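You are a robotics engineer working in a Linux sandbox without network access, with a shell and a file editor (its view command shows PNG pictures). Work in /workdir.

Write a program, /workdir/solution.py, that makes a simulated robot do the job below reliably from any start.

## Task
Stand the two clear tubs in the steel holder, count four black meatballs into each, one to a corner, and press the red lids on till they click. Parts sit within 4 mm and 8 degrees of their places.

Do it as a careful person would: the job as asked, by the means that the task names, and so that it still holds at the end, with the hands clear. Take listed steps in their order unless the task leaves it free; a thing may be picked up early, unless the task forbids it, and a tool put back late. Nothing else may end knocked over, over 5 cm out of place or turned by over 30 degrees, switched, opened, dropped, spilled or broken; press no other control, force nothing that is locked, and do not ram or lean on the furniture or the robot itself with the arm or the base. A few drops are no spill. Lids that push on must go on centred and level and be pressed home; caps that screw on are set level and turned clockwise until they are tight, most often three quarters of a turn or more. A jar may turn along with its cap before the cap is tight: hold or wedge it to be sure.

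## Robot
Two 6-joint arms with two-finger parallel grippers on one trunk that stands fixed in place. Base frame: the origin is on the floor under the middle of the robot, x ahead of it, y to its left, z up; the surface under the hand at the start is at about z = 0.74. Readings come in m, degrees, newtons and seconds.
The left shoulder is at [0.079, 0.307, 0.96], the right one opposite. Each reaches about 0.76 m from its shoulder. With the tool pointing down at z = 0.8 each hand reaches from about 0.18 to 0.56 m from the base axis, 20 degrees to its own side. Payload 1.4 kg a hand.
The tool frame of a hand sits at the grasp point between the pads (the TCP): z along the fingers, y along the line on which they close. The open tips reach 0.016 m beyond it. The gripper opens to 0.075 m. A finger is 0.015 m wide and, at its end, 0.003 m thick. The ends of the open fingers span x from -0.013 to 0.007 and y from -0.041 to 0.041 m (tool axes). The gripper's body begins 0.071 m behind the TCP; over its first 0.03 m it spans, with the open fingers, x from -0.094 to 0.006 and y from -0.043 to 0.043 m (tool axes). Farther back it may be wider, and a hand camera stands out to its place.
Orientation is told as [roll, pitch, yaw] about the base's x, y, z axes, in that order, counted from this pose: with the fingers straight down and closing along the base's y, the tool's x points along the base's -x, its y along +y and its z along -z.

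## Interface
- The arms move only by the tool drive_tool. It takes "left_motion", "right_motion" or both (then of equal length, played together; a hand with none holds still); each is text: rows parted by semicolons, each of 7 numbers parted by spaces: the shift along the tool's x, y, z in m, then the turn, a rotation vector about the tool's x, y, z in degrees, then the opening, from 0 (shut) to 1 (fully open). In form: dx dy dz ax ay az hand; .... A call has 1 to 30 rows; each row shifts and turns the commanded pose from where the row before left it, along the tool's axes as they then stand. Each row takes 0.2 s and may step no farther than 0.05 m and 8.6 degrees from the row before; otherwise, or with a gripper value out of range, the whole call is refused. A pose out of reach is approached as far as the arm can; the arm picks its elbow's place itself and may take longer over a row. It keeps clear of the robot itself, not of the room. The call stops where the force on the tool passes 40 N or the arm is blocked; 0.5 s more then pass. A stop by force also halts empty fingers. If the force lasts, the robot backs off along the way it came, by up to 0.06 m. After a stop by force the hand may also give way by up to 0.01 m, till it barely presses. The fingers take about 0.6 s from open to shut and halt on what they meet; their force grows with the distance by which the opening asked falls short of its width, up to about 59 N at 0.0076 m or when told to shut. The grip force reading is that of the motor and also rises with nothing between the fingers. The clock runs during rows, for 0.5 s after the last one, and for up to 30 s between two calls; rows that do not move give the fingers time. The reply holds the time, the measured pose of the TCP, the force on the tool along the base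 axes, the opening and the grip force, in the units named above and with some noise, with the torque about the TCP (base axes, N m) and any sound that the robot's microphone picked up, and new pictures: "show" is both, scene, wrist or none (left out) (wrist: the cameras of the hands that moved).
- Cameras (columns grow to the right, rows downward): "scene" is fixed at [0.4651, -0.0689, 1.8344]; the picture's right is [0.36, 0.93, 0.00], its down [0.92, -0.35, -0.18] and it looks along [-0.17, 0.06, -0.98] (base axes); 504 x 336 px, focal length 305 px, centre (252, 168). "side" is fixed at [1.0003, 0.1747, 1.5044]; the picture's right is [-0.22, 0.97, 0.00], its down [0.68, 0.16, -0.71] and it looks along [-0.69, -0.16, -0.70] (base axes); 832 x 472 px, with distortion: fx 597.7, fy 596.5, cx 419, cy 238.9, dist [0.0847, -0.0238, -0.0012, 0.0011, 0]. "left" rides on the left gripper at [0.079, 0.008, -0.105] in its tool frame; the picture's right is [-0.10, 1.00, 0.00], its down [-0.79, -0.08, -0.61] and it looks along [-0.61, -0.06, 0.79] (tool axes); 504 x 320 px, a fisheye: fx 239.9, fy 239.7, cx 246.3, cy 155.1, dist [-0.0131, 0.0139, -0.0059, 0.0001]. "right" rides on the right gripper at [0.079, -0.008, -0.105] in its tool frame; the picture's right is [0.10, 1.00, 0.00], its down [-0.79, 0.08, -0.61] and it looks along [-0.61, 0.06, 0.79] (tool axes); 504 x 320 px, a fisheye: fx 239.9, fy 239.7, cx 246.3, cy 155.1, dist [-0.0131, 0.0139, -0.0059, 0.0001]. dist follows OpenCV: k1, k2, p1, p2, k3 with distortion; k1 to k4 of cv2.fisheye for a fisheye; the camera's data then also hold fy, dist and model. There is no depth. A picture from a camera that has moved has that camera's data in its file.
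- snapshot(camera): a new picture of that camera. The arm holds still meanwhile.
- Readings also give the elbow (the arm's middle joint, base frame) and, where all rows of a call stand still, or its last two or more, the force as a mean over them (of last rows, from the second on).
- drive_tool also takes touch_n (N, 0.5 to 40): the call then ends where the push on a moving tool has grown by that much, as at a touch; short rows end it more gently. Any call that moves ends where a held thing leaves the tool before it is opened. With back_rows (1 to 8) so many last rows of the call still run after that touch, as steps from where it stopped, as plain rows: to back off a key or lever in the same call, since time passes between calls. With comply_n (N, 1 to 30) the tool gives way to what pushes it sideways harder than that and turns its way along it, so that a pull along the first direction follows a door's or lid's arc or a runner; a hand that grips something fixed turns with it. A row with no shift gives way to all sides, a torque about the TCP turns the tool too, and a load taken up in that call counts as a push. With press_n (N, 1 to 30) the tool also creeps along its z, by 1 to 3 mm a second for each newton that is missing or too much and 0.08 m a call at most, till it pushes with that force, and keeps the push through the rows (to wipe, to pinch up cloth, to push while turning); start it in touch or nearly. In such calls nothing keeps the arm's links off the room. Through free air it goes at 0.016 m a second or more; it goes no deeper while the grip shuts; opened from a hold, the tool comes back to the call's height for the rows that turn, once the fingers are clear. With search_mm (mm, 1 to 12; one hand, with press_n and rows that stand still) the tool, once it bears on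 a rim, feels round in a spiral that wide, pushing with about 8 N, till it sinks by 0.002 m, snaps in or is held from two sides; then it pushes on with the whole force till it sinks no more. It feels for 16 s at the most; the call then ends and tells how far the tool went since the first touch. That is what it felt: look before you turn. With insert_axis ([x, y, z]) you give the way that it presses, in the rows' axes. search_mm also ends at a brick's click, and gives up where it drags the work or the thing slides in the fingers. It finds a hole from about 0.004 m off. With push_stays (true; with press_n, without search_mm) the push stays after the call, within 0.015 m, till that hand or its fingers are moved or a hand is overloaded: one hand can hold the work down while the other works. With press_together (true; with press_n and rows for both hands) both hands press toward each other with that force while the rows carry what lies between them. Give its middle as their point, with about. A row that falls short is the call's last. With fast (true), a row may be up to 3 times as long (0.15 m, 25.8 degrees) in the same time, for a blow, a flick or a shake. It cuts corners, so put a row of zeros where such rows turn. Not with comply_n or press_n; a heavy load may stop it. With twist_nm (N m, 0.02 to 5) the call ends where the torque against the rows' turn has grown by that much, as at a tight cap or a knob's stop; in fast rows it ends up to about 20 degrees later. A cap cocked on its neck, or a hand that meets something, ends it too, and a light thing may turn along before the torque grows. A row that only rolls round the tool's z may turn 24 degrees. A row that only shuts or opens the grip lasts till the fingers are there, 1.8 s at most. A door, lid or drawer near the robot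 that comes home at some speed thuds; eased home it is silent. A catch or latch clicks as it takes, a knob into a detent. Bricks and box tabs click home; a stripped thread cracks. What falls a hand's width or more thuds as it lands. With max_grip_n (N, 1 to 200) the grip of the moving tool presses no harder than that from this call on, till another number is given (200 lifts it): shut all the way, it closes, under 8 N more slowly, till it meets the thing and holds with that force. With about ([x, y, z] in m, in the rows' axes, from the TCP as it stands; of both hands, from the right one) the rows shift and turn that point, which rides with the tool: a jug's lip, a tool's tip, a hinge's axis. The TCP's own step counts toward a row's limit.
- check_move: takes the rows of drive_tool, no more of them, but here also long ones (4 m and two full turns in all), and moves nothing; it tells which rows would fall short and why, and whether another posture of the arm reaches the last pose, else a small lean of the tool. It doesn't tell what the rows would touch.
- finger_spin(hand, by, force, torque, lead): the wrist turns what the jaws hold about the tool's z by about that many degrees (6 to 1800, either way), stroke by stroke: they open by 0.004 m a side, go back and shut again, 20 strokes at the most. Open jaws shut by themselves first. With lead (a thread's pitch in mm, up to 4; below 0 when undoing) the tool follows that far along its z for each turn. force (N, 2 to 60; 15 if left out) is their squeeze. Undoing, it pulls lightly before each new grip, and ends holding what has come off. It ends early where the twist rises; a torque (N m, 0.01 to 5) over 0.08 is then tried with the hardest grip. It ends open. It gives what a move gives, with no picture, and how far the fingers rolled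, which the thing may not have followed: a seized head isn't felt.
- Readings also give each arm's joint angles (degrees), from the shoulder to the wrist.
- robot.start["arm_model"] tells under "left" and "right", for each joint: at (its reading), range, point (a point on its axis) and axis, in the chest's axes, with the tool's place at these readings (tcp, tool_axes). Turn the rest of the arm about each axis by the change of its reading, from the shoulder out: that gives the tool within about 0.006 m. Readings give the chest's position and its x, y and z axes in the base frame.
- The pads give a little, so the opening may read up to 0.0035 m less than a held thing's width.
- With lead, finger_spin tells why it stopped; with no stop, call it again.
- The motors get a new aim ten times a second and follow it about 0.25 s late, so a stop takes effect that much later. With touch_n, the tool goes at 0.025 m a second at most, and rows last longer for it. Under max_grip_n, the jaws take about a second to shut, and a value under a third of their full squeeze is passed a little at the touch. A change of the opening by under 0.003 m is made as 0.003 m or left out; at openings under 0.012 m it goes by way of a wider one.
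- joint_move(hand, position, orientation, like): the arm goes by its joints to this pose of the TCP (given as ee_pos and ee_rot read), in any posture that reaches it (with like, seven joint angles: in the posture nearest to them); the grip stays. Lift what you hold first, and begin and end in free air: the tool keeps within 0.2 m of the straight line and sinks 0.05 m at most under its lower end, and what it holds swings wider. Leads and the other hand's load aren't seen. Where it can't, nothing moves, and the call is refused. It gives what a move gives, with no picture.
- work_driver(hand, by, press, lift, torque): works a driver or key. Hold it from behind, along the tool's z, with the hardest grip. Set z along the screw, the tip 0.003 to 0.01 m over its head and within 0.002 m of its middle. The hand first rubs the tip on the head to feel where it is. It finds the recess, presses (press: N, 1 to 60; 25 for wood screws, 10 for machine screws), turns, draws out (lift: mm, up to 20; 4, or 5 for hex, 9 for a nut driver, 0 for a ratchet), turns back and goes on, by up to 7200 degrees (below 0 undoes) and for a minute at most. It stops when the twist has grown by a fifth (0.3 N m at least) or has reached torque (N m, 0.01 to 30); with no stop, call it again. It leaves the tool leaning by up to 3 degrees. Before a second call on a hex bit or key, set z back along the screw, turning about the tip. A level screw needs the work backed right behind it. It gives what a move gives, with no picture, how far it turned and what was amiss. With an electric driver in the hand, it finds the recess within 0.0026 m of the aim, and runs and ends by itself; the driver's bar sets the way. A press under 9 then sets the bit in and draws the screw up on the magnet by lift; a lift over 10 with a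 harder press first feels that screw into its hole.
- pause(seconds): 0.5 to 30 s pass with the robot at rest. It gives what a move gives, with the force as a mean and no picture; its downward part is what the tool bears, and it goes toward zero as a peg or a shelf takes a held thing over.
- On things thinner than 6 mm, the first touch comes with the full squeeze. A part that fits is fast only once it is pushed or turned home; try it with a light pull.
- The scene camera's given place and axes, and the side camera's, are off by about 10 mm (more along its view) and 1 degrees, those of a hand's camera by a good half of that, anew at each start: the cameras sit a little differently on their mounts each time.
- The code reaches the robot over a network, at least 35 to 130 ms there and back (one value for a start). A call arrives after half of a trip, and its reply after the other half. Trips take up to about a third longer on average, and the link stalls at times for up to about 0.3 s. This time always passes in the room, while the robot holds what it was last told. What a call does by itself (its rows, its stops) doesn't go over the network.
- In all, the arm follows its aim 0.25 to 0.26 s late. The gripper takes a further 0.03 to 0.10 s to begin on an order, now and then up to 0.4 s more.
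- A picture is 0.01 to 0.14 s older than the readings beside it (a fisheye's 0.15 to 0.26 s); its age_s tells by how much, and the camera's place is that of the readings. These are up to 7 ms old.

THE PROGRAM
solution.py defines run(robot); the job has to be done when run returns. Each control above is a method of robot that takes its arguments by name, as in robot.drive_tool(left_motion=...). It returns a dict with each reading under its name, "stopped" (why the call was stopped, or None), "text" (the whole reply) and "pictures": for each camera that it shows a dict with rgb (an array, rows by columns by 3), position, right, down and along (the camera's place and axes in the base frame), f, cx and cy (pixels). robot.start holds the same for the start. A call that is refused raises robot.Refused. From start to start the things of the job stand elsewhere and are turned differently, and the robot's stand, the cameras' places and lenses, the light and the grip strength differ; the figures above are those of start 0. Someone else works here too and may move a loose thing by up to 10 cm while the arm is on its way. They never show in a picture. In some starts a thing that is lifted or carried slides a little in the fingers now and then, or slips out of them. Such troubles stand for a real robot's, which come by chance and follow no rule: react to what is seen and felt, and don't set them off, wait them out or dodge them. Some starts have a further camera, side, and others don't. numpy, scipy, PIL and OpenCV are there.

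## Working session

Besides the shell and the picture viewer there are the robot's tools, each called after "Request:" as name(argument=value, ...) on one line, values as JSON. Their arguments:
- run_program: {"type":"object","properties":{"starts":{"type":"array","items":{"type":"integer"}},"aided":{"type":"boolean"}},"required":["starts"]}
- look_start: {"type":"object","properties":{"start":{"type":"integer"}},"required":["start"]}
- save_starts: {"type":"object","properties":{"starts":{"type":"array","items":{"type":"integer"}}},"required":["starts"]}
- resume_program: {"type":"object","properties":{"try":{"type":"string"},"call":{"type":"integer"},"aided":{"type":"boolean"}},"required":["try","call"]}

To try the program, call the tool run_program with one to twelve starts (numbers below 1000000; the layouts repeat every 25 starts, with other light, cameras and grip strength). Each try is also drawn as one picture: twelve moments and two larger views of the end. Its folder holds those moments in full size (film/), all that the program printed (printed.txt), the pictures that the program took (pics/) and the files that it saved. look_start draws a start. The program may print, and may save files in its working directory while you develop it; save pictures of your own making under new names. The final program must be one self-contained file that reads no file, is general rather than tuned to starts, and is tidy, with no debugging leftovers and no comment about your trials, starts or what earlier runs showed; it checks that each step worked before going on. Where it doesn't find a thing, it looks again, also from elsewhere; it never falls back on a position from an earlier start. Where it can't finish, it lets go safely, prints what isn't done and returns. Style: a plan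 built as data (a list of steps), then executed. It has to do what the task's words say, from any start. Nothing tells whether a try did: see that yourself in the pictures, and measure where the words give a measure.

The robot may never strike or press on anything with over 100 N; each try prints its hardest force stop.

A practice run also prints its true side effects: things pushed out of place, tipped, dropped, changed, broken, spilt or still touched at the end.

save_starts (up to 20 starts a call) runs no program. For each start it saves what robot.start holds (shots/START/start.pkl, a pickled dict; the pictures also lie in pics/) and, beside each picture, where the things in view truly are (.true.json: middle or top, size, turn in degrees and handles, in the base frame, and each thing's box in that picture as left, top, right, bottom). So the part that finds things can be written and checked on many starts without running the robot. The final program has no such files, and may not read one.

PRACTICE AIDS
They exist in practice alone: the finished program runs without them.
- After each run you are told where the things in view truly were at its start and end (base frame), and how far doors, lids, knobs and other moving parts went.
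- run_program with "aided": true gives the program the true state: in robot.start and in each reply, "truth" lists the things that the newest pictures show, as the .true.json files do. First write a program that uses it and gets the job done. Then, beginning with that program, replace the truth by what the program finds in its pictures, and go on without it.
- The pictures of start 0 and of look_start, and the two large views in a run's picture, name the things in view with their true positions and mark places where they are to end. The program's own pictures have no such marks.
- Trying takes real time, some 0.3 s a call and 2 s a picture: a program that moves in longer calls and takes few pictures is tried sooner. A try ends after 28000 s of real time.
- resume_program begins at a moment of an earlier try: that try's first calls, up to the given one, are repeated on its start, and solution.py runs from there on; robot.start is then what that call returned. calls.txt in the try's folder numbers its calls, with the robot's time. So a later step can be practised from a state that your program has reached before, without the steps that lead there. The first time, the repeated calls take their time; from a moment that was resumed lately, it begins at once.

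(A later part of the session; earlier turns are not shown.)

```bash
cd /workdir; cat src/10_geometry* src/20_sizes* src/60_arm*
```

```text
import itertools
from collections import namedtuple

import cv2
import numpy as np
from scipy import ndimage
from scipy.spatial.transform import Rotation

DEG = np.pi / 180
UP = np.array([0.0, 0.0, 1.0])
TOOL_DOWN = np.diag([-1.0, 1.0, -1.0])


# ---------------------------------------------------------------- rigid motions

def pose(rot=None, at=(0, 0, 0)):
    out = np.eye(4)
    if rot is not None:
        out[:3, :3] = rot
    out[:3, 3] = at
    return out


def turn(vector):
    return cv2.Rodrigues(np.asarray(vector, float))[0]


def turn_of(rot):
    return Rotation.from_matrix(rot).as_rotvec()


def flat(x, y, z, yaw=0.0):
    return pose(turn([0, 0, yaw]), (x, y, z))


def inverse(t):
    return pose(t[:3, :3].T, -t[:3, :3].T @ t[:3, 3])


def apply(t, points):
    return np.asarray(points, float) @ t[:3, :3].T + t[:3, 3]


def nudge(six):
    """The small motion [shift, rotation vector] as a pose."""
    return pose(turn(six[3:]), six[:3])


def six_of(t):
    return np.r_[t[:3, 3], turn_of(t[:3, :3])]


def carry_over(t):
    """Maps a small motion given in the axes of frame t to the same motion in the outer frame."""
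    rot = t[:3, :3]
    return np.block([[rot, np.cross(t[:3, 3], rot.T).T], [np.zeros((3, 3)), rot]])


def tolerance(shift, rise, tilt, yaw):
    """The sizes of a small motion, given in metres and degrees."""
    return np.array([shift, shift, rise, tilt * DEG, tilt * DEG, yaw * DEG])


def spread(shift, rise, tilt, yaw):
    """The covariance of a small motion of about these sizes."""
    return np.diag(tolerance(shift, rise, tilt, yaw) ** 2)


def yaw_of(t):
    return np.arctan2(t[1, 0], t[0, 0])


def tilt_of(t):
    return np.arccos(np.clip(t[2, 2], -1, 1))


def wrap(angle, period=2 * np.pi):
    return (angle + period / 2) % period - period / 2


def unit(v):
    return v / (np.linalg.norm(v, axis=-1, keepdims=True) + 1e-12)


def proper(axes):
    """The rotation whose columns are nearest to the three given axes."""
    u, _, vt = np.linalg.svd(np.array(axes, float).T)
    return u @ vt


def quarters(where):
    return np.array([where @ flat(0, 0, 0, k * np.pi / 2) for k in range(4)])


def square(cx, cy, half_x, half_y, z):
    return np.array([[cx + sx * half_x, cy + sy * half_y, z] for sx, sy in ((1, -1), (1, 1), (-1, 1), (-1, -1))])


# ---------------------------------------------------------------- sizes of the things, in metres
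# The station frame lies on the board under the middle of the holder as it is first seen: x along the holder,
# y from its label to the tray. Rectangles are given as middle x, y and half sizes.

TABLE_HEIGHT = 0.74
BOARD_THICKNESS = 0.010
BOARD = (0.0405, 0.0075, 0.170, 0.190)
TRAY = (-0.0104, 0.1335, 0.1135, 0.0576)
TRAY_RIM, TRAY_WALL, TRAY_FLOOR = 0.0163, 0.007, 0.001
PLATE = (0.0, 0.0, 0.095, 0.0525)
PLATE_TOP = 0.0076
LABEL = (0.0, -0.0423, 0.0451, 0.0075)
POCKETS = ((-0.048, 0.0085), (0.048, 0.0085))
POCKET_OUTER, POCKET_INNER, POCKET_RIM = 0.038, 0.036, 0.018
POCKET_PLAY = 0.0009                            # how far off its middle a tub stands when drawn into a corner
WORK_RANGE = 0.36                               # how far from the middle of the board things are looked for

# A tub's and a lid's frame lies in the middle of its underside, a ball's in its centre.
TUB_HALF, TUB_HEIGHT, TUB_WALL, TUB_RIB = 0.0338, 0.0336, 0.0016, 0.0038
LID_HALF, LID_PLATE, LID_HEIGHT, LID_SKIRT, KNOB_RADIUS = 0.036, 0.0088, 0.0247, 0.007, 0.011
BALL_RADIUS, BALL_REST = 0.0137, 0.013
CORNERS = tuple((sx * 0.016, sy * 0.016) for sx, sy in ((-1, 1), (1, -1), (-1, -1), (1, 1)))

# A finger's outline in tool axes, y counted outward from its pad: front edge from the tip up, then the back edge.
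FINGER_FRONT = np.array([[6.0, 2.3, 16.0], [6.1, 7.3, -12.0], [6.0, 23.6, -50.9], [6.0, 25.5, -64.0]]) / 1000
FINGER_BACK = np.array([[-5.6, 0.0, 16.0], [-56.2, 2.3, -42.5]]) / 1000
RACK = np.array([[7.6, -33.0, -64.6], [8.1, -11.5, -64.7]]) / 1000
FULL_OPENING = 0.075
SHELF = (0.05, 0.0, 0.125, 0.43), 0.81, 0.872   # the beam that carries the arms, in the base frame


# ---------------------------------------------------------------- the arms

JOINTS = [0, 1, 3, 4, 5, 6]                     # the third of the seven readings is a dummy
ROW_SHIFT, ROW_TURN, MOST_ROWS = 0.048, 8.3 * DEG, 30
FELL_SHORT = "fell short"
PLAY = 0.2 * DEG                                # half the slack between a motor and its link
# A joint trails its command by its droop and its friction, and creeps no finer than in steps of its slip.
DROOP = np.radians([0, -0.32, -0.2, -0.05, 0, 0])
FRICTION = np.radians([0.33, 1.53, 1.03, 1.12, 0.88, 0.85])
FRICTION_BY_LOAD = np.radians([0, 0.11, 0.15, 0, 0, 0])
SLIP = np.radians([0.22, 0.5, 0.45, 0.35, 0.25, 0.35])
STIFFNESS = np.array([80.0, 80, 80, 10, 10, 10])    # N m a radian


class Chain:
    """The nominal kinematics of an arm, in the base frame, for many sets of joint angles at once."""

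    def __init__(self, model, chest):
        self.zero = np.radians(model["at"])[JOINTS]
        self.low, self.high = np.radians(model["range"])[JOINTS].T
        self.points = apply(chest, model["point"])[JOINTS]
        self.axes = unit(np.array(model["axis"])[JOINTS] @ chest[:3, :3].T)
        self.tool = chest @ pose(proper(model["tool_axes"]), model["tcp"])
        upper, fore = unit(np.diff(self.points[1:4], axis=0))
        self.low[2] = max(self.low[2], self.zero[2] - np.arccos(upper @ fore) + 8 * DEG)    # never quite stretched

    def forward(self, angles):
        """Tool poses, Jacobians (shift of the TCP, turn) and points on the joint axes."""
        change = np.atleast_2d(angles) - self.zero
        link = np.tile(np.eye(4), (len(change), 1, 1))
        axes, points = np.zeros((2, len(change), 6, 3))
        for j, (axis, point) in enumerate(zip(self.axes, self.points)):
            axes[:, j], points[:, j] = link[:, :3, :3] @ axis, link[:, :3, :3] @ point + link[:, :3, 3]
            skew, angle = np.cross(np.eye(3), axis), change[:, j, None, None]
            step = np.tile(np.eye(4), (len(change), 1, 1))
            step[:, :3, :3] += np.sin(angle) * skew + (1 - np.cos(angle)) * (skew @ skew)
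            step[:, :3, 3] = point - step[:, :3, :3] @ point
            link = link @ step
        tools = link @ self.tool
        slopes = np.concatenate([np.cross(axes, tools[:, None, :3, 3] - points), axes], 2).transpose(0, 2, 1)
        return tools, slopes, points

    def seed(self, goals):
        """Joint angles near those that reach the goals with the elbow up."""
        wrist = goals[:, :3, 3] - 0.045 * goals[:, :3, 0] - 0.17 * goals[:, :3, 2] - self.points[0]
        bearing = np.arctan2(wrist[:, 1], wrist[:, 0])
        angles = np.tile(np.radians([0.0, 40, 75, 55, 90, 0]), (len(goals), 1))
        angles[:, 0] = bearing * self.axes[0, 2]
        tools, slopes, _ = self.forward(angles)
        lacking = np.cross(tools[:, :3, 1], goals[:, :3, 1])
        angles[:, 5] = np.arctan2((lacking * slopes[:, 3:, 5]).sum(1), (tools[:, :3, 1] * goals[:, :3, 1]).sum(1))
        return angles

    def solve(self, goals, angles=None):
        """Joint angles for the goals, and whether each is met."""
        angles = self.seed(goals) if angles is None else np.tile(angles, (len(goals), 1))
        for _ in range(25):
            tools, slopes, _ = self.forward(angles)
            error = np.c_[goals[:, :3, 3] - tools[:, :3, 3],
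                          Rotation.from_matrix(goals[:, :3, :3] @ tools[:, :3, :3].transpose(0, 2, 1)).as_rotvec()]
            if np.abs(error).max() < 2e-6:
                break
            back = slopes.transpose(0, 2, 1)
            step = np.linalg.solve(back @ slopes + 2e-5 * np.eye(6), back @ error[..., None])[..., 0]
            angles = angles + step / np.maximum(1, np.abs(step).max(1, keepdims=True) / 0.35)
            angles[:, 2] = np.maximum(angles[:, 2], self.low[2])
        return angles, np.abs(error).max(1) < 1e-3

    def weight_torques(self, angles):
        """Roughly what the arm's own weight loads each joint with, in N m."""
        tools, slopes, points = self.forward(angles)
        masses = ((1, points[:, 1:3].mean(1), 14.0), (2, points[:, 2:4].mean(1), 10.0), (3, points[:, 4], 5.0),
                  (5, (tools @ [-0.04, 0, -0.11, 1])[:, :3], 9.0))
        torques = np.zeros((len(tools), 6))
        for last, centre, weight in masses:
            moment = np.cross(centre[:, None] - points, -weight * UP)
            torques[:, :last + 1] += (moment * slopes[:, 3:].transpose(0, 2, 1)).sum(-1)[:, :last + 1]
        return torques - [0, 9.0, 4.8, 0.4, 0, 0]


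class Arm:
    """One arm. It learns from its camera where it truly is, and leads its joints against their friction.

    Poses are those of the real fingers, in the station frame. The learnt errors are, for each joint, an offset,
    a share of slack and a give under weight, and last a shift and turn of the station itself.
    """

    def __init__(self, robot, hand):
        self.robot, self.hand = robot, hand
        start = robot.start
        self.chain = Chain(start["arm_model"][hand], pose(proper(start["chest axes"]), start["chest position"]))
        self.station, self.local = np.eye(4), np.eye(4)
        self.errors = np.r_[np.zeros(6), -PLAY * np.array([1, 0.2, 0, 1, 1, 1]), np.zeros(10)]
        self.error_doubt = np.diag(np.square(np.r_[
            np.array([1.2, 2, 2, 2.5, 1.5, 3.5]) * DEG, np.full(6, 0.07 * DEG),
            np.array([0, 0.12, 0.25, 0.8, 1.5, 0]) * DEG, 0.018, 0.018, 0.004, 1.5 * DEG]))
        self.slack, self.droop, self.more_friction = np.zeros(6), DROOP, np.zeros(6)
        self.stubborn = np.zeros(6)             # the further lead for joints that did not stir when last asked to
        self.shunned = []                       # postures in which the present step has gone wrong
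        self.clicked, self.stopped, self.synced = False, None, False
        self.read(start)
        self.command = self.angles
        self.grip = min(self.opening / FULL_OPENING, 1.0)
        self.mount = inverse(self.told) @ View(start["pictures"][hand]).told
        self.held, self.hold, self.ready = None, None, False

    def read(self, reply):
        self.reply = reply
        rot = Rotation.from_euler("xyz", reply[self.hand + "_ee_rot"], degrees=True).as_matrix() @ TOOL_DOWN
        self.told = pose(rot, reply[self.hand + "_ee_pos"])
        coarse = np.radians(reply[self.hand + "_joint angles"])[JOINTS]
        tools, slopes, _ = self.chain.forward(coarse)
        slope = slopes[0, :3]
        gain = slope.T @ np.linalg.inv(slope @ slope.T + 0.01 * np.eye(3))
        self.angles = coarse + gain @ (self.told[:3, 3] - tools[0, :3, 3])
        self.opening = reply[self.hand + "_gripper_width"]
        self.force = self.station[:3, :3].T @ reply[self.hand + "_wrist_force"]
        self.clicked |= any(sound in str(reply.get("heard")) for sound in ("click", "snap"))

    # ---- where the hand truly is

    def frame(self):
        """The base frame as seen from the station."""
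        return self.local @ flat(*self.errors[18:]) @ inverse(self.station)

    def bend(self, angles, slack):
        """How far the links stand from their motors' readings."""
        return self.errors[:6] + self.errors[6:12] * slack + self.errors[12:18] * self.chain.weight_torques(angles)[0]

    def links(self):
        return self.angles + self.bend(self.angles, self.slack)

    def tools(self, links):
        return self.frame() @ self.chain.forward(links)[0]

    @property
    def pose(self):
        return self.tools(self.links())[0]

    def shoulder(self):
        return apply(self.frame(), self.chain.points[1])

    def slopes(self):
        """How each joint shifts and turns the TCP, along the station's axes."""
        return np.kron(np.eye(2), self.frame()[:3, :3]) @ self.chain.forward(self.links())[1][0]

    def reach(self, goals, near=None):
        """Link angles for the goals, and how far each stays inside the joints' ranges (below 0: out of reach)."""
        links, met = self.chain.solve(inverse(self.frame()) @ np.array(goals).reshape(-1, 4, 4), near)
        motors = links - self.errors[:6]
        room = np.minimum(motors - self.chain.low, self.chain.high - motors).min(1)
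        return links, np.where(met, room, -1.0)

    def spheres(self, links, opening, load=()):
        """Centres and radii of spheres that enclose the hand, its load and the forearm, in each of these postures."""
        tools, _, points = self.chain.forward(links)
        hand = np.array([*hand_spheres(opening, self.mount[:3, 3]), *load])
        forearm = np.linspace(points[:, 2], points[:, 3], 6, axis=1)
        centres = np.concatenate([hand[:, :3] @ tools[:, :3, :3].transpose(0, 2, 1) + tools[:, None, :3, 3],
                                  forearm, points[:, 4:5]], 1)
        return apply(self.frame(), centres), np.r_[hand[:, 3], np.full(7, 0.05)]

    def view(self):
        """What the hand's camera shows now, placed by the arm's readings."""
        if self.hand not in self.reply.get("pictures", ()):
            self.send([], 1, show="wrist")
        view = View(self.reply["pictures"][self.hand])
        view.free = gripper_mask(view, self.mount, self.opening)
        self.local = np.eye(4)
        joints = carry_over(pose(None, self.pose[:3, 3]))
        stray = joints @ spread(0.0011, 0.0009, 0.28, 0.22) @ joints.T
        joints = joints @ self.slopes()
        self.error_slopes = np.c_[joints, joints * self.slack, joints * self.chain.weight_torques(self.angles),
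                                  np.eye(6)[:, [0, 1, 2, 5]]]
        view.pose = self.pose @ self.mount
        view.doubt = self.error_slopes @ self.error_doubt @ self.error_slopes.T + stray
        return view

    def learn_place(self, view, fit):
        """Corrects the newest view, and what is known of the arm, by a fit of the station's edges."""
        info, wrong = fit.info / 2, six_of(inverse(view.pose @ fit.pose))
        gain = self.error_doubt @ self.error_slopes.T @ np.linalg.solve(np.eye(6) + info @ view.doubt, info)
        self.errors = self.errors + gain @ wrong
        self.error_doubt = self.error_doubt - gain @ self.error_slopes @ self.error_doubt
        view.pose, view.doubt = inverse(fit.pose), 2 * fit.doubt
        self.local = view.pose @ inverse(self.pose @ self.mount)

    def find_mount(self):
        """Finds how the camera really sits on the hand from the outline of the fingers at two openings."""
        seen, to_tool = inverse(self.mount), carry_over(self.mount)
        doubt = to_tool @ spread(0.004, 0.0075, 0.4, 0.4) @ to_tool.T
        info, pull, found = np.linalg.inv(doubt), np.zeros(6), 0
        for opening in (0.03, FULL_OPENING):
            self.set_fingers(opening, show="wrist")
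            view = self.view()
            fit = fit_edges(view, lambda eye: gripper_edges(self.hand, self.opening), seen, doubt, mask=view.lens)
            if fit.support > 0.6:
                info, pull, found = info + fit.info, pull + fit.pull, found + 1
        if found == 2:
            self.mount = inverse(seen @ nudge(np.linalg.solve(info, pull)))
        return found == 2

    # ---- moving

    def friction(self, angles):
        return FRICTION + self.more_friction + FRICTION_BY_LOAD * self.chain.weight_torques(angles)[0]

    def sync(self):
        """The robot never tells its commanded pose: makes it a known one, that in which the arm stands without strain."""
        self.command = np.clip(self.angles + self.droop, self.chain.low, self.chain.high)
        tool = self.chain.forward(self.command)[0][0]
        angles = Rotation.from_matrix(tool[:3, :3] @ TOOL_DOWN.T).as_euler("xyz", degrees=True)
        try:
            self.read(self.robot.joint_move(hand=self.hand, position=tool[:3, 3].tolist(), orientation=angles.tolist(),
                                            like=np.insert(self.command / DEG, 2, 0).tolist()))
            self.synced = True
        except self.robot.Refused:
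            self.synced = False

    def send(self, commands, still=0, **options):
        """Drives through the commanded joint angles, then stands for some rows; tells why it stopped, if it did."""
        commands = np.clip(np.reshape(commands, (-1, 6)), self.chain.low - 2 * DEG, self.chain.high)
        rows, tools = [], self.chain.forward([self.command, *commands])[0]
        for before, after in zip(tools, tools[1:]):
            step = six_of(inverse(before) @ after)
            parts = int(max(np.linalg.norm(step[:3]) / ROW_SHIFT, np.linalg.norm(step[3:]) / ROW_TURN)) + 1
            for k in range(parts):
                rows.append(np.r_[turn(-step[3:] * k / parts) @ step[:3], step[3:] / DEG] / parts)
        rows += [np.zeros(6)] * still
        for first in range(0, len(rows), MOST_ROWS):
            text = "; ".join(" ".join(f"{v:.6f}" for v in (*row, self.grip)) for row in rows[first:first + MOST_ROWS])
            now = {key: value for key, value in options.items() if key != "show" or first + MOST_ROWS >= len(rows)}
            self.read(self.robot.drive_tool(**{self.hand + "_motion": text}, **now))
            self.stopped = self.reply["stopped"] or (FELL_SHORT if "out of reach" in self.reply["text"] else None)
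            if self.stopped:
                break
        if len(commands):
            self.command = commands[-1]
        if self.stopped or "press_n" in options or len(commands) and not self.synced:
            self.sync()
        return self.stopped

    def follow(self, path, free=True, show=False):
        """Takes the links through the given angles, one set a row.

        A move through free air ends with the strain taken off the joints, which would else creep on.
        """
        start, friction = self.angles, self.friction(self.angles)
        heading = np.clip((self.command - start - self.droop) / friction, -0.75, 0.75)
        last, slack, commands, run = self.links(), self.slack, [], np.zeros(6)
        for links in path:
            moving = np.abs(links - last) > 0.03 * DEG
            way = np.where(moving, np.sign(links - last), heading)
            run = np.where(way * heading > 0, run, 0) + np.abs(links - last) * moving
            slack, last = np.where(moving, way, slack), np.where(moving, links, last)
            if not commands and np.abs(way - heading).max() > 0.5:
                commands.append(start + self.droop + 0.85 * friction * way)
            heading, rest = way, last - self.bend(last, slack) + self.droop
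            commands.append(rest + self.friction(last) * way)
        extra = self.stubborn * (self.stubborn * heading > 0) * (run > 0)
        aim = commands.pop() + extra
        stopped = self.send(commands + [aim] * 3 + [aim, rest] * free, **({"show": "wrist"} if show else {}))
        gone = self.angles - start
        self.slack = np.where(run > 1.0 * DEG, slack, np.clip(self.slack + gone / PLAY, -1, 1))
        stuck = free * (np.abs(gone) < 0.1 * DEG) * (run < 1.5 * DEG)
        self.stubborn = np.where(run > 0, stuck * np.clip(extra + 0.6 * SLIP * heading, -3 * SLIP, 3 * SLIP), self.stubborn)
        if free and not stopped and np.linalg.norm(self.force) < 9:
            self.learn_lag(aim, heading, run > 0, np.abs(gone) > SLIP)
        return stopped

    def learn_lag(self, aim, heading, driven, moved):
        """A joint that has just moved trails its aim by its droop and friction; learns both from what is left over."""
        extra = aim - self.angles - self.droop - self.friction(self.angles) * heading
        extra = np.clip(extra, -2 * SLIP, 2 * SLIP) * (driven & (moved | (extra * heading > 1.5 * SLIP)))
        self.droop = np.clip(self.droop + 0.15 * extra, DROOP - 0.6 * DEG, DROOP + 0.6 * DEG)
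        self.more_friction = np.clip(self.more_friction + 0.08 * extra * heading, -0.25 * FRICTION, 0.25 * FRICTION)

    def lifted(self, links, height):
        """A posture with the hand this much higher: straight up where the arm reaches, else swung up from the shoulder."""
        higher, room = self.reach(pose(None, height * UP) @ self.tools(links), links)
        if room[0] > 6 * DEG:
            return higher[0]
        return links + np.eye(6)[1] * height / self.chain.forward(links)[1][0, 2, 1]

    def line(self, start, goal, speed):
        """Link angles, one set a row, that take the hand straight from the posture start toward the goal, as far as it reaches."""
        origin = self.tools(start)[0]
        shift, rotation = goal[:3, 3] - origin[:3, 3], turn_of(goal[:3, :3] @ origin[:3, :3].T)
        shares = eased(max(np.linalg.norm(shift) / speed, np.linalg.norm(rotation) / (25 * DEG)))
        links, room = self.reach([pose(turn(s * rotation) @ origin[:3, :3], origin[:3, 3] + s * shift) for s in shares], start)
        count = np.cumprod(room > -1.5 * DEG).sum()
        return links[:count] if count else start[None]

    def arc(self, start, end):
        """Link angles, one set a row, that take all joints evenly from one posture to another."""
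        tools = self.tools(np.linspace(start, end, 9))
        steps = np.array([six_of(inverse(a) @ b) for a, b in zip(tools, tools[1:])])
        shift, rotation = np.linalg.norm(steps.reshape(-1, 2, 3), axis=2).sum(0)
        return start + np.outer(eased(max(shift / 0.18, rotation / (36 * DEG))), end - start)

    def glide(self, goal, speed=0.08, **options):
        return self.follow(self.line(self.links(), goal, speed), **options)

    def miss(self, goal):
        """The shift and turn that would bring the hand to the goal, along the station's axes."""
        now = self.pose
        return np.r_[goal[:3, 3] - now[:3, 3], turn_of(goal[:3, :3] @ now[:3, :3].T)]

    def trim(self, goal, within, tries=7):
        """Brings the hand within the six tolerances of the goal, stirring as few joints as will do; tells whether it is."""
        nearest, reachable = np.inf, self.reach(goal, self.links())[1][0] > -1 * DEG
        for left in range(tries * reachable, -1, -1):
            miss, slopes = self.miss(goal) / within, self.slopes() / within[:, None]
            nearest = min(nearest, np.abs(miss).max())
            if nearest < 1 or np.abs(miss).max() > 2 * nearest + 2 or not left:
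                break
            choices = []
            for chosen in np.array(list(itertools.product((0, 1), repeat=6)))[1:]:
                part = slopes * chosen
                step = np.linalg.solve(part.T @ part + np.eye(6) * (0.3 / DEG) ** 2, part.T @ miss)
                least = SLIP - np.abs(self.errors[6:12] * (np.sign(step) - self.slack))
                step = np.sign(step) * np.maximum(np.abs(step), np.maximum(least, 0.05 * DEG)) * chosen
                choices.append((np.sum((miss - slopes @ step) ** 2) + np.sum((0.42 * SLIP * part) ** 2), step))
            step = min(choices, key=lambda choice: choice[0])[1]
            rows = 1 + int(np.abs(step).max() / (1.2 * DEG))
            if self.follow(np.linspace(self.links(), self.links() + step, rows + 1)[1:]):
                return False
        return np.abs(miss).max() < 1

    def push(self, goal, force, rows=4):
        """Aims the soft joints so far past the goal that the hand, once held up there, pushes with this force."""
        links = self.reach(goal, self.links())[0][0]
        torques = self.slopes()[:3].T @ force
        aim = links - self.bend(links, self.slack) + self.droop + torques / STIFFNESS + self.friction(links) * np.tanh(torques / STIFFNESS / FRICTION)
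        return self.send(np.linspace(self.command, aim, rows + 1)[1:], 2)

    def press(self, force):
        """Lets the robot itself bear straight down with this force for a while."""
        return self.send([], 15, press_n=force, insert_axis=(-self.told[2, :3]).tolist())

    def relax(self):
        """Takes all strain off the joints, so that the hand neither pushes nor springs when it lets go."""
        return self.send(np.linspace(self.command, self.angles + self.droop, 3)[1:])

    def set_fingers(self, opening, force=200, **options):
        self.grip = float(np.clip(opening / FULL_OPENING, 0, 1))
        self.send([], 2, max_grip_n=force, **options)


def eased(seconds):
    """The share of a move that is done after each row, gentle at its start and at its end."""
    rows = int(seconds / 0.2 + 1.8)
    speeds = np.minimum(1, np.minimum((np.arange(rows) + 1) / 1.5, (rows - np.arange(rows)) / 2.5))
    return np.cumsum(speeds) / speeds.sum()
```

```bash
cd /workdir; cat src/70_bench* src/80_moves*
```

```text
# ---------------------------------------------------------------- what is known of the things

COUNTS = {"tub": 2, "lid": 2, "ball": 8}
HALF_SIZES = {"tub": TUB_HALF, "lid": LID_HALF, "ball": BALL_RADIUS}
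SURE = {"tub": 0.5, "lid": 0.6, "ball": 0.5}    # the support of an edge fit that shows a thing is there
VOXEL, PILE_HEIGHT = 0.008, 0.15
WORK_REGION = (*BOARD[:2], WORK_RANGE)


def outline_points(kind):
    """Points in a thing's own frame whose hull encloses it."""
    half = HALF_SIZES[kind]
    if kind == "ball":
        return half * unit(np.array(list(itertools.product((-1, 0, 1), repeat=3)))) * 1.1
    top = square(0, 0, half, half, TUB_HEIGHT) if kind == "tub" else square(0, 0, KNOB_RADIUS, KNOB_RADIUS, LID_HEIGHT)
    return np.r_[square(0, 0, half, half, 0), square(0, 0, half, half, LID_PLATE), top]


class Thing:
    """A tub, lid or ball: its pose in the station frame and how surely it has been seen (over 1: from close by)."""

    def __init__(self, kind, where, score):
        self.kind, self.pose, self.score = kind, where, score

    def boxes(self):
        half = HALF_SIZES[self.kind]
        if self.kind == "tub":
            return fence((0, 0, half, half), TUB_WALL, TUB_HEIGHT, self.pose)
        if self.kind == "lid":
            return [slab((0, 0, size, size), 0, top, self.pose) for size, top in ((half, LID_PLATE), (KNOB_RADIUS, LID_HEIGHT))]
        return [slab((0, 0, 0.8 * half, 0.8 * half), -0.8 * half, 0.8 * half, self.pose)]


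class Pocket:
    """One of the holder's two places and what has been put there."""

    def __init__(self, place):
        self.place = flat(*place, PLATE_TOP)
        self.tub, self.lid, self.balls = None, None, {}
        self.nest = np.zeros(3)                 # the corner that the tub has been drawn into

    def cell(self, corner):
        return apply(self.tub.pose, [*corner, TUB_WALL + BALL_REST])

    def rim(self):
        return self.tub.pose @ flat(0, 0, TUB_HEIGHT)

    def astray(self):
        """The corners whose ball lies too far in, the worst first. Outward, the walls keep it near enough."""
        offsets = {corner: apply(inverse(self.tub.pose), ball.pose[:3, 3])[:2] - corner for corner, ball in self.balls.items()}
        return sorted((corner for corner, off in offsets.items() if np.linalg.norm(off) > 0.0025 and off @ unit(corner) < 0.0006),
                      key=lambda corner: -np.linalg.norm(offsets[corner]))


class Bench:
    """The things on the table, in the station frame, and the room that they leave."""

    def __init__(self, station):
        self.station, self.holder = station, np.eye(4)
        self.pockets = [Pocket(place) for place in POCKETS]
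        self.loose, self.vain = [], []
        self.pile_points = field((*BOARD[:2], 0.5), VOXEL, z=-BOARD_THICKNESS)[:, :, None] + np.outer(
            np.arange(0.5, 2 * PILE_HEIGHT / VOXEL), VOXEL * UP)
        self.pile_seen, self.pile_carved = np.zeros((2, *self.pile_points.shape[:3]), bool)
        self.pile_gaps = np.ones(self.pile_seen.shape)

    def things(self, without=None):
        placed = [thing for pocket in self.pockets for thing in (pocket.tub, pocket.lid, *pocket.balls.values()) if thing]
        return [thing for thing in self.loose + placed if thing is not without]

    def seat(self, pocket):
        return self.holder @ pocket.place

    def is_placed(self, where):
        return any(pocket.tub and distance(pocket.tub.pose, where) < 0.04 for pocket in self.pockets)

    # ---- room

    def gaps(self, centres, radii, without=None):
        """For each set of spheres: its gap to each hard thing, and its gap to the pile of cloth."""
        things = self.things(without)
        boxes = [slab(BOARD, -0.1, 0), slab((0, 0, 2, 2), -0.1, -BOARD_THICKNESS), slab(*SHELF, inverse(self.station)),
                 *fence(TRAY, TRAY_WALL, TRAY_RIM), *holder_boxes(self.holder)]
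        gaps = [np.linalg.norm(centres - thing.pose[:3, 3], axis=-1) - BALL_RADIUS for thing in things if thing.kind == "ball"]
        for frame, low, high in boxes + [box for thing in things if thing.kind != "ball" for box in thing.boxes()]:
            over = np.abs(apply(inverse(frame), centres) - (low + high) / 2) - (high - low) / 2
            gaps.append(np.linalg.norm(np.maximum(over, 0), axis=-1) + np.minimum(over.max(-1), 0))
        cells = np.moveaxis(centres - self.pile_points[0, 0, 0], -1, 0) / VOXEL
        soft = ndimage.map_coordinates(self.pile_gaps, cells, order=1, mode="nearest")
        return (np.array(gaps) - radii).min(-1).T, (soft - radii).min(-1)

    def map_pile(self, views):
        """Bounds the pile of cloth: it can only be where no view shows anything else, and its sides slope."""
        for view in views:
            coloured = red_mask(view, 0.2) | (view.tint > 0.16) & (view.value > 50)
            coloured = ndimage.binary_fill_holes(cv2.morphologyEx(coloured.astype(np.uint8), cv2.MORPH_CLOSE, np.ones((7, 7))))
            pixels = view.project(self.pile_points)
            seen = view.sample(view.free, pixels) > 0.99
            inside = view.sample(coloured.astype(np.float32), pixels) > 0.01
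            self.pile_seen |= seen & inside
            self.pile_carved |= seen & ~inside
        solid = np.cumprod(~self.pile_carved[..., 1:], axis=2).astype(bool)
        foot = solid[..., 0] & self.pile_seen[..., 1] & (outside(BOARD, self.pile_points[:, :, 0]) > -0.02)
        for lid in self.things():
            if lid.kind == "lid" and lid.score > 0.8:
                foot &= np.linalg.norm(self.pile_points[:, :, 0, :2] - lid.pose[:2, 3], axis=-1) > 0.055
        patches = ndimage.label(foot)[0]
        foot &= np.bincount(patches.ravel())[patches] * VOXEL ** 2 > 0.002
        foot = ndimage.binary_dilation(foot, iterations=20, mask=solid[..., 0] & ~self.pile_seen[..., 1])
        slope = 0.025 + 1.6 * VOXEL * ndimage.distance_transform_edt(foot)
        heights = np.minimum(np.minimum((solid.sum(2) + 1) * VOXEL, slope), PILE_HEIGHT) * foot
        inside = self.pile_points[..., 2] + BOARD_THICKNESS < heights[..., None]
        if inside.any():
            self.pile_gaps = VOXEL * np.where(inside, 0.5 - ndimage.distance_transform_edt(inside),
                                              ndimage.distance_transform_edt(~inside) - 0.5)

    # ---- seeing

    def blinds(self, frame, kinds=("lid", "ball"), without=None):
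        """The boxes of the holder and of things of these kinds, which hide what lies behind them, as seen from a frame."""
        boxes = holder_boxes(self.holder) + [box for thing in self.things(without) if thing.kind in kinds for box in thing.boxes()]
        return [(inverse(frame) @ at, low, high) for at, low, high in boxes]

    def register(self, view):
        """A fit of the station's edges to a view, or None where too little of it shows."""
        guesses = [(inverse(view.pose), view.doubt)]
        if np.trace(view.doubt[3:, 3:]) > (2.2 * DEG) ** 2:
            back, seen = carry_over(self.holder), inverse(view.pose) @ self.holder
            pins = [pin_to_label(view, seen, doubt_at(view, self.holder), pair)
                    for ends in label_ends(view, PLATE_TOP) for pair in (ends, ends[::-1])]
            guesses = [(seen @ inverse(self.holder), back @ doubt @ back.T) for seen, doubt, surprise in pins if surprise < 30]
        fits = [fit_edges(view, lambda eye: station_edges(eye, self.holder), *guess, self.blinds(np.eye(4))) for guess in guesses]
        return max((fit for fit in fits if fit.count >= 15 and fit.support > 0.55), key=lambda fit: fit.score, default=None)

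    def fit(self, view, kind, guess, doubt):
        """Fits a thing's edges near a guessed pose; the result's pose is in the station frame."""
        fit = fit_edges(view, EDGES[kind], inverse(view.pose) @ guess, doubt, self.blinds(guess, ()), tries=30)
        return fit._replace(pose=view.pose @ fit.pose)

    def fit_loose(self, view, kind, where):
        """The support and pose of the best fit of a tub or lid that lies at about this place in any of the ways it can."""
        ways = resting(where, HALF_SIZES[kind], self.holder)
        ways += [way for pocket in self.pockets for way in askew(self.seat(pocket))
                 if kind == "tub" and distance(way[0], where) < 0.008]
        fits = [self.fit(view, kind, guess, doubt + doubt_at(view, guess)) for guess, doubt in ways]
        fit = max(fits, key=lambda fit: fit.support * min(fit.count, 8))
        return fit.support * (fit.count >= 4), fit.pose

    def candidates(self, view, kind, region):
        """(score, pose) of what may be a loose thing of the kind in a close view, the likeliest first."""
        found, known = find(kind, [view], region, self.holder), [thing.pose for thing in self.loose if thing.kind == kind]
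        if kind == "ball":
            found += [(2.0, at) for at in known if np.linalg.norm(at[:2, 3] - region[:2]) < region[2] and view.sees(at[:3, 3])]
            found = thin_out([trace_ball(view, at[:3, 3], self.holder) for _, at in thin_out(found, 0.012)[:24]], 1.6 * BALL_RADIUS)
        found.sort(key=lambda pair: -pair[0] - 0.25 * any(distance(at, pair[1]) < 0.6 * HALF_SIZES[kind] for at in known))
        return [pair for pair in found if not self.is_placed(pair[1])][:2 * COUNTS[kind]]

    def take_stock(self, views, kinds=COUNTS):
        """Lists anew the loose things that the views show from afar."""
        for kind in kinds:
            found = [(score - 0.25 * sum(k == kind and distance(where, at) < 0.02 for k, at in self.vain), where)
                     for score, where in find(kind, views, WORK_REGION, self.holder) if not self.is_placed(where)]
            wanted = COUNTS[kind] - sum({"tub": bool(p.tub), "lid": bool(p.lid), "ball": len(p.balls)}[kind] for p in self.pockets)
            found = thin_out([pair for pair in found if pair[0] > 0.2], 1.5 * HALF_SIZES[kind])[:wanted]
            self.loose = [thing for thing in self.loose if thing.kind != kind] + [Thing(kind, at, score) for score, at in found]
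        self.map_pile(views)

    def refresh(self, view, target, span, kinds):
        """Brings the loose things round a target up to date from a close view; returns those that it shows."""
        middle, shown = target.pose[:3, 3], []
        for kind in kinds:
            half, known = HALF_SIZES[kind], [thing for thing in self.loose if thing.kind == kind]
            for score, where in self.candidates(view, kind, (*middle[:2], span)):
                ray = unit(where[:3, 3] - view.eye)
                gaps = [np.linalg.norm(np.cross(thing.pose[:3, 3] - view.eye, ray)) for thing in known]
                thing = known[np.argmin(gaps)] if min(gaps, default=1) < 1.2 * half else Thing(kind, where, 0)
                if thing in shown:
                    continue
                support, where = (score, where) if kind == "ball" else self.fit_loose(view, kind, where)
                if support > SURE[kind] and score + support > (1.0 if thing in known else 1.25):
                    if thing is target or -ray[2] > 0.62:
                        if kind == "ball":
                            where = pose(None, steadied(view.eye, where[:3, 3], thing.pose[:3, 3]))
                        thing.pose, thing.score = where, 1 + support
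                        if thing not in known:
                            known.append(thing)
                            self.loose.append(thing)
                    shown.append(thing)
        for thing in list(self.loose):
            points = apply(thing.pose, outline_points(thing.kind))
            if (thing.kind in kinds and thing not in shown and distance(thing.pose, target.pose) < 0.8 * span
                    and view.sees(points).all() and not hidden(points[-1], view.eye, self.blinds(np.eye(4), without=thing))):
                thing.score -= 0.4
                if thing.score < 0.3:
                    self.loose.remove(thing)
        return shown

    def forget(self, thing):
        """Notes that a thing wasn't to be had where it seemed to lie."""
        self.vain.append((thing.kind, thing.pose))
        self.loose = [other for other in self.loose if other is not thing]

    def see_tub(self, views, pocket):
        """Takes from close views whether a tub stands in the pocket. One that hangs askew in it counts as loose."""
        seat = self.seat(pocket)
        ways = [(seat @ pose(None, POCKET_PLAY * pocket.nest), spread(0.001, 0.0005, 0.5, 1.0)), *askew(seat)]
        supports = np.array([np.mean([self.fit(view, "tub", *way).support for view in views]) for way in ways])
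        best = (supports - 0.04 * (np.arange(len(ways)) > 0)).argmax()
        if supports[best] > SURE["tub"] - 0.07:
            self.loose = [thing for thing in self.loose if distance(thing.pose, seat) > 0.03]
            if best:
                self.loose.append(Thing("tub", ways[best][0], 1.5))
            else:
                pocket.tub = Thing("tub", ways[0][0], 2.0)

    def see_balls(self, view, pocket):
        """Takes from a close view which corners of a seated tub hold a ball, and where just each lies."""
        for corner in CORNERS:
            score, where = best_ball(view, pocket.cell(0.92 * np.array(corner)), 0.007, near_ball)
            if score > SURE["ball"]:
                pocket.balls[corner] = Thing("ball", where, 1 + score)

    def follow_holder(self, view):
        """Finds the holder anew and, if it has been shifted, moves what stands in it along."""
        found = find_holder(view, 0.0, holder_edges)
        if found and np.abs(apply(found[0], square(*PLATE, 0)) - apply(self.holder, square(*PLATE, 0))).max() > 0.005:
            for thing in set(self.things()) - set(self.loose):
                thing.pose = found[0] @ inverse(self.holder) @ thing.pose
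            self.holder = found[0]


# ---------------------------------------------------------------- choosing grasps and ways

# How a kind is taken: the height of the grip on it, the openings to come with, the squeeze, the width that it then
# has, in how many turns it can be taken, and how far the hand must rise till the fingertips are clear of it.
Handling = namedtuple("Handling", "height openings force width turns clear")
HANDLING = {"tub": Handling(0.0215, (FULL_OPENING,), 12, 0.0655, 4, 0.024),
            "lid": Handling(0.019, (0.042,), 30, 0.021, 12, 0.018),
            "ball": Handling(0.0015, (0.043, 0.037), 5, 0.0275, 24, 0.026)}
Grasp = namedtuple("Grasp", "cost arm thing hold opening")

# A tub or lid is set on its place as by feel: it comes down beside it with one corner low, is drawn in till that
# corner catches, and is then levelled. Each stage: the shift toward the low corner, the tilt in degrees, the height.
HOOKING = {"tub": ((-0.004, 7, 0.021), (-0.004, 7, 0.013), (0.006, 7, 0.013), (0.006, 5, 0.004), (0.004, 0, -0.001)),
           "lid": ((0.0045, 8, 0.013), (0.0045, 8, 0.003), (-0.007, 8, 0.003), (-0.008, 0, -0.005))}

GRIP_POINT = np.array([-0.001, 0, 0.0095])      # the spot between the pads that bears a thing, in tool axes
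VIEW_POINT = np.array([0.024, 0, 0.07])         # a spot that the hand's camera sees well, in front of the fingers
PITCHES = np.radians([-20, -10, 0, 10, 20, 28, 35, 41, 46, 50])
STEEP_LEAN = 31 * DEG                           # beyond it the camera cannot tell how deep a ball sits in the fingers
HOVER = 0.055
PARKED = np.radians([-45, 5, 90, 85, 90, 0])


def hand_poses(point, tool_point, turns=24):
    """Tool poses, in many turns and leans, that bring a point of the tool to this point."""
    rots = [turn([0, 0, 2 * np.pi * k / turns]) @ turn([0, -pitch, 0]) @ TOOL_DOWN for k in range(turns) for pitch in PITCHES]
    return np.array([pose(rot, point - rot @ tool_point) for rot in rots])


def raised(poses, height, way=UP):
    return pose(None, height * way) @ poses


def load_spheres(arm):
    """Spheres (x, y, z, radius) in tool axes that enclose what the hand holds."""
    if not arm.held:
        return []
    if arm.held.kind == "ball":
        return [(*arm.hold[:3, 3], BALL_RADIUS)]
    ticks = np.linspace(-1, 1, 4) * (HALF_SIZES[arm.held.kind] - 0.005)
    return [(*apply(arm.hold, [x, y, 0.008]), 0.008) for x in ticks for y in ticks]


def pose_costs(bench, arm, goals, opening, without=None, wanted=0.008, load=(), rise=0.0):
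    """How awkward each tool pose is, come to from this far above it, and its link angles.

    Awkward are things close by, a leaning hand, joints near their ends and an elbow too straight for fine moves.
    """
    links, room = arm.reach(goals)
    elbow = links[:, 2].copy()
    if rise and (room > 0).any():
        higher, room_there = arm.reach(raised(goals[room > 0], rise))
        elbow[room > 0] = np.minimum(elbow[room > 0], higher[:, 2])
        room[room > 0] = np.minimum(room[room > 0], room_there)
    costs, fine = np.full(len(goals), np.inf), room > 0.5 * DEG
    if fine.any():
        hard, soft = bench.gaps(*arm.spheres(links[fine], opening, load), without)
        crowded = (np.maximum(wanted - hard, 0) / wanted * 2) ** 2 + np.maximum(wanted / 4 - hard, 0) / 0.0002
        costs[fine] = (crowded.sum(1) + (np.maximum(wanted + 0.004 - soft, 0) / 0.008) ** 2
                       + (np.maximum(12 * DEG - room[fine], 0) / (4 * DEG)) ** 2 + (lean_of(goals[fine]) / (25 * DEG)) ** 2
                       + (np.maximum(48 * DEG + arm.errors[2] - elbow[fine], 0) / (5.5 * DEG)) ** 2)
        for shunned in arm.shunned:
            costs += 5 * np.exp(-np.sum(((links - shunned) / (14 * DEG)) ** 2, axis=1))
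    return costs, links


def way_costs(start, ends):
    return np.abs(ends - start) @ np.array([0.3, 0.3, 0.3, 0.3, 1.0, 0.5])


def drop_poses(arm, cell, rim, opening, centre):
    """Tool poses that hold a ball's centre over the cell with the fingertips just above the rim."""
    goals = hand_poses(cell, centre)
    spheres = np.array(hand_spheres(opening, arm.mount[:3, 3]))
    tips = spheres[spheres[:, 2] > 0]
    goals[:, 2, 3] = rim + 0.004 - (goals[:, 2, :3] @ tips[:, :3].T - tips[:, 3]).min(1)
    return goals


def tipping_cost(angle):
    """A ball that comes down tipped from the side it lay on rolls off its place."""
    return 12 * np.tanh((angle / (14 * DEG)) ** 2)


def drop_costs(bench, arm, cell):
    """For each pitch at which a ball is taken: how awkward it is to drop it into the cell."""
    goals = drop_poses(arm, cell, cell[2] - TUB_WALL - BALL_REST + TUB_HEIGHT, 0.036, GRIP_POINT)
    costs = pose_costs(bench, arm, goals, 0.036, wanted=0.004, rise=0.02)[0].reshape(-1, len(PITCHES)).min(0)
    return np.where(PITCHES > STEEP_LEAN, 5, (costs + tipping_cost(PITCHES[:, None] - PITCHES)).min(1))


def spread_poses(pocket, corner):
    """Tool poses with the shut fingertips amid a tub's balls, such that they open along the corner's diagonal."""
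    spots = [pocket.cell(shift * unit(np.array([corner[1], -corner[0]]))) + 0.008 * UP for shift in (-0.002, -0.001, 0, 0.001, 0.002)]
    turns = [turn([0, 0, yaw_of(pocket.tub.pose) + np.arctan2(corner[1], corner[0]) + side * np.pi / 2]) for side in (1, -1)]
    leans = [turn([roll * DEG, -pitch * DEG, 0]) @ TOOL_DOWN for roll in (-24, -12, 0, 12, 24) for pitch in (-25, -12, 0, 12, 25)]
    return np.array([pose(a @ b, spot) @ pose(None, [0, 0, -0.011]) for spot in spots for a in turns for b in leans])


def spread_opening(arm, tool, centre):
    """The opening at which a finger of the tool in this pose has pushed a ball's centre as far as this point."""
    openings, local = np.arange(0.0105, 0.019, 0.0005), apply(inverse(tool), centre)
    spheres = np.array([hand_spheres(opening, arm.mount[:3, 3]) for opening in openings])
    gaps = (np.linalg.norm(spheres[..., :3] - local, axis=-1) - spheres[..., 3]).min(1)
    return openings[np.abs(gaps - BALL_RADIUS).argmin()]


def grasps(bench, arm, things, target):
    """The best way for the arm to take each of the things at each opening, so that it can also set it on the target."""
    kind = things[0].kind
    handling = HANDLING[kind]
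    holds = hand_poses(handling.height * UP, GRIP_POINT, handling.turns)
    later = np.tile(drop_costs(bench, arm, target[:3, 3]), handling.turns) if kind == "ball" else 0
    shut = [sphere for sphere in hand_spheres(handling.width, arm.mount[:3, 3]) if sphere[2] > 0.01]
    for thing in things:
        for opening in handling.openings:
            costs, links = pose_costs(bench, arm, thing.pose @ holds, opening, thing, load=shut, rise=HOVER)
            costs += later + way_costs(arm.links(), links) + (opening < handling.openings[0])
            fine = np.isfinite(costs)
            if kind != "ball" and fine.any():
                ends, there = zip(*(pose_costs(bench, arm, end @ holds[fine], opening, thing, rise=0.03)
                                    for end in quarters(target)))
                costs[fine] += np.min(np.array(ends) + way_costs(links[fine], np.array(there)), axis=0)
            yield Grasp(costs.min() + 8 * max(0.85 - thing.score, 0), arm, thing, holds[costs.argmin()], opening)


def hooked(target, end, way, stage):
    """The pose of a load that is to end at end on the target, at a stage of being hooked on by the corner that lies this way."""
    shift, tilt, height = stage
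    return target @ pose(turn(tilt * DEG * unit(np.cross(UP, way))), shift * way + height * UP) @ inverse(target) @ end


def lean_of(tools):
    return np.arccos(np.clip(-tools[..., 2, 2], -1, 1))


def free_spots(bench, thing):
    """Level poses on the board, for a ball also in the tray, in which the thing could be laid down."""
    spots = field((*BOARD[:2], 0.2), 0.03).reshape(-1, 3)
    apart = np.minimum(outside(TRAY, spots), outside(PLATE, apply(inverse(bench.holder), spots)))
    free = (apart > 0.035) & (outside(BOARD, spots) < -0.022)
    if thing.kind == "ball":
        free |= outside(TRAY, spots) < -0.028
        spots[:, 2] = ground(spots, bench.holder) + BALL_REST
    return np.array([flat(*spot, yaw) for spot in spots[free] for yaw in np.arange(12) * np.pi / 6])


def route(bench, arm, end):
    """The postures, from the present one to the end, between which even arcs keep the arm and its load clear."""
    start, load = arm.links(), load_spheres(arm)
    ends = arm.tools([start, end])

    def gap(postures):
        hard, soft = bench.gaps(*arm.spheres(postures, arm.opening, load), arm.held)
        return np.minimum(hard.min(1), soft + 0.004)

    routes, at_ends = [[start, end]], gap([start, end])
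    for lift in (0.005, 0.025, 0.05, 0.09, 0.14):
        top = ends[:, 2, 3].max() + lift
        tops = [arm.lifted(links, top - at[2, 3]) for at, links in zip(ends, (start, end))]
        routes += [[start, tops[0], end], [start, tops[1], end], [start, *tops, end]]
    best = None
    for postures in routes:
        samples = np.concatenate([np.linspace(a, b, 3 + int(np.abs(b - a).max() / (2.5 * DEG))) for a, b in zip(postures, postures[1:])])
        gone = np.linalg.norm(arm.tools(samples)[:, None, :3, 3] - ends[:, :3, 3], axis=-1)
        wanted = np.minimum((at_ends - 0.003 + 0.25 * gone).min(1), 0.018 if arm.ready else 0.04)
        lack = (wanted - gap(samples)).max()
        if lack <= 0:
            return postures
        best = min(best or (lack, postures), (lack, postures), key=lambda pair: pair[0])
    return best[1]
```

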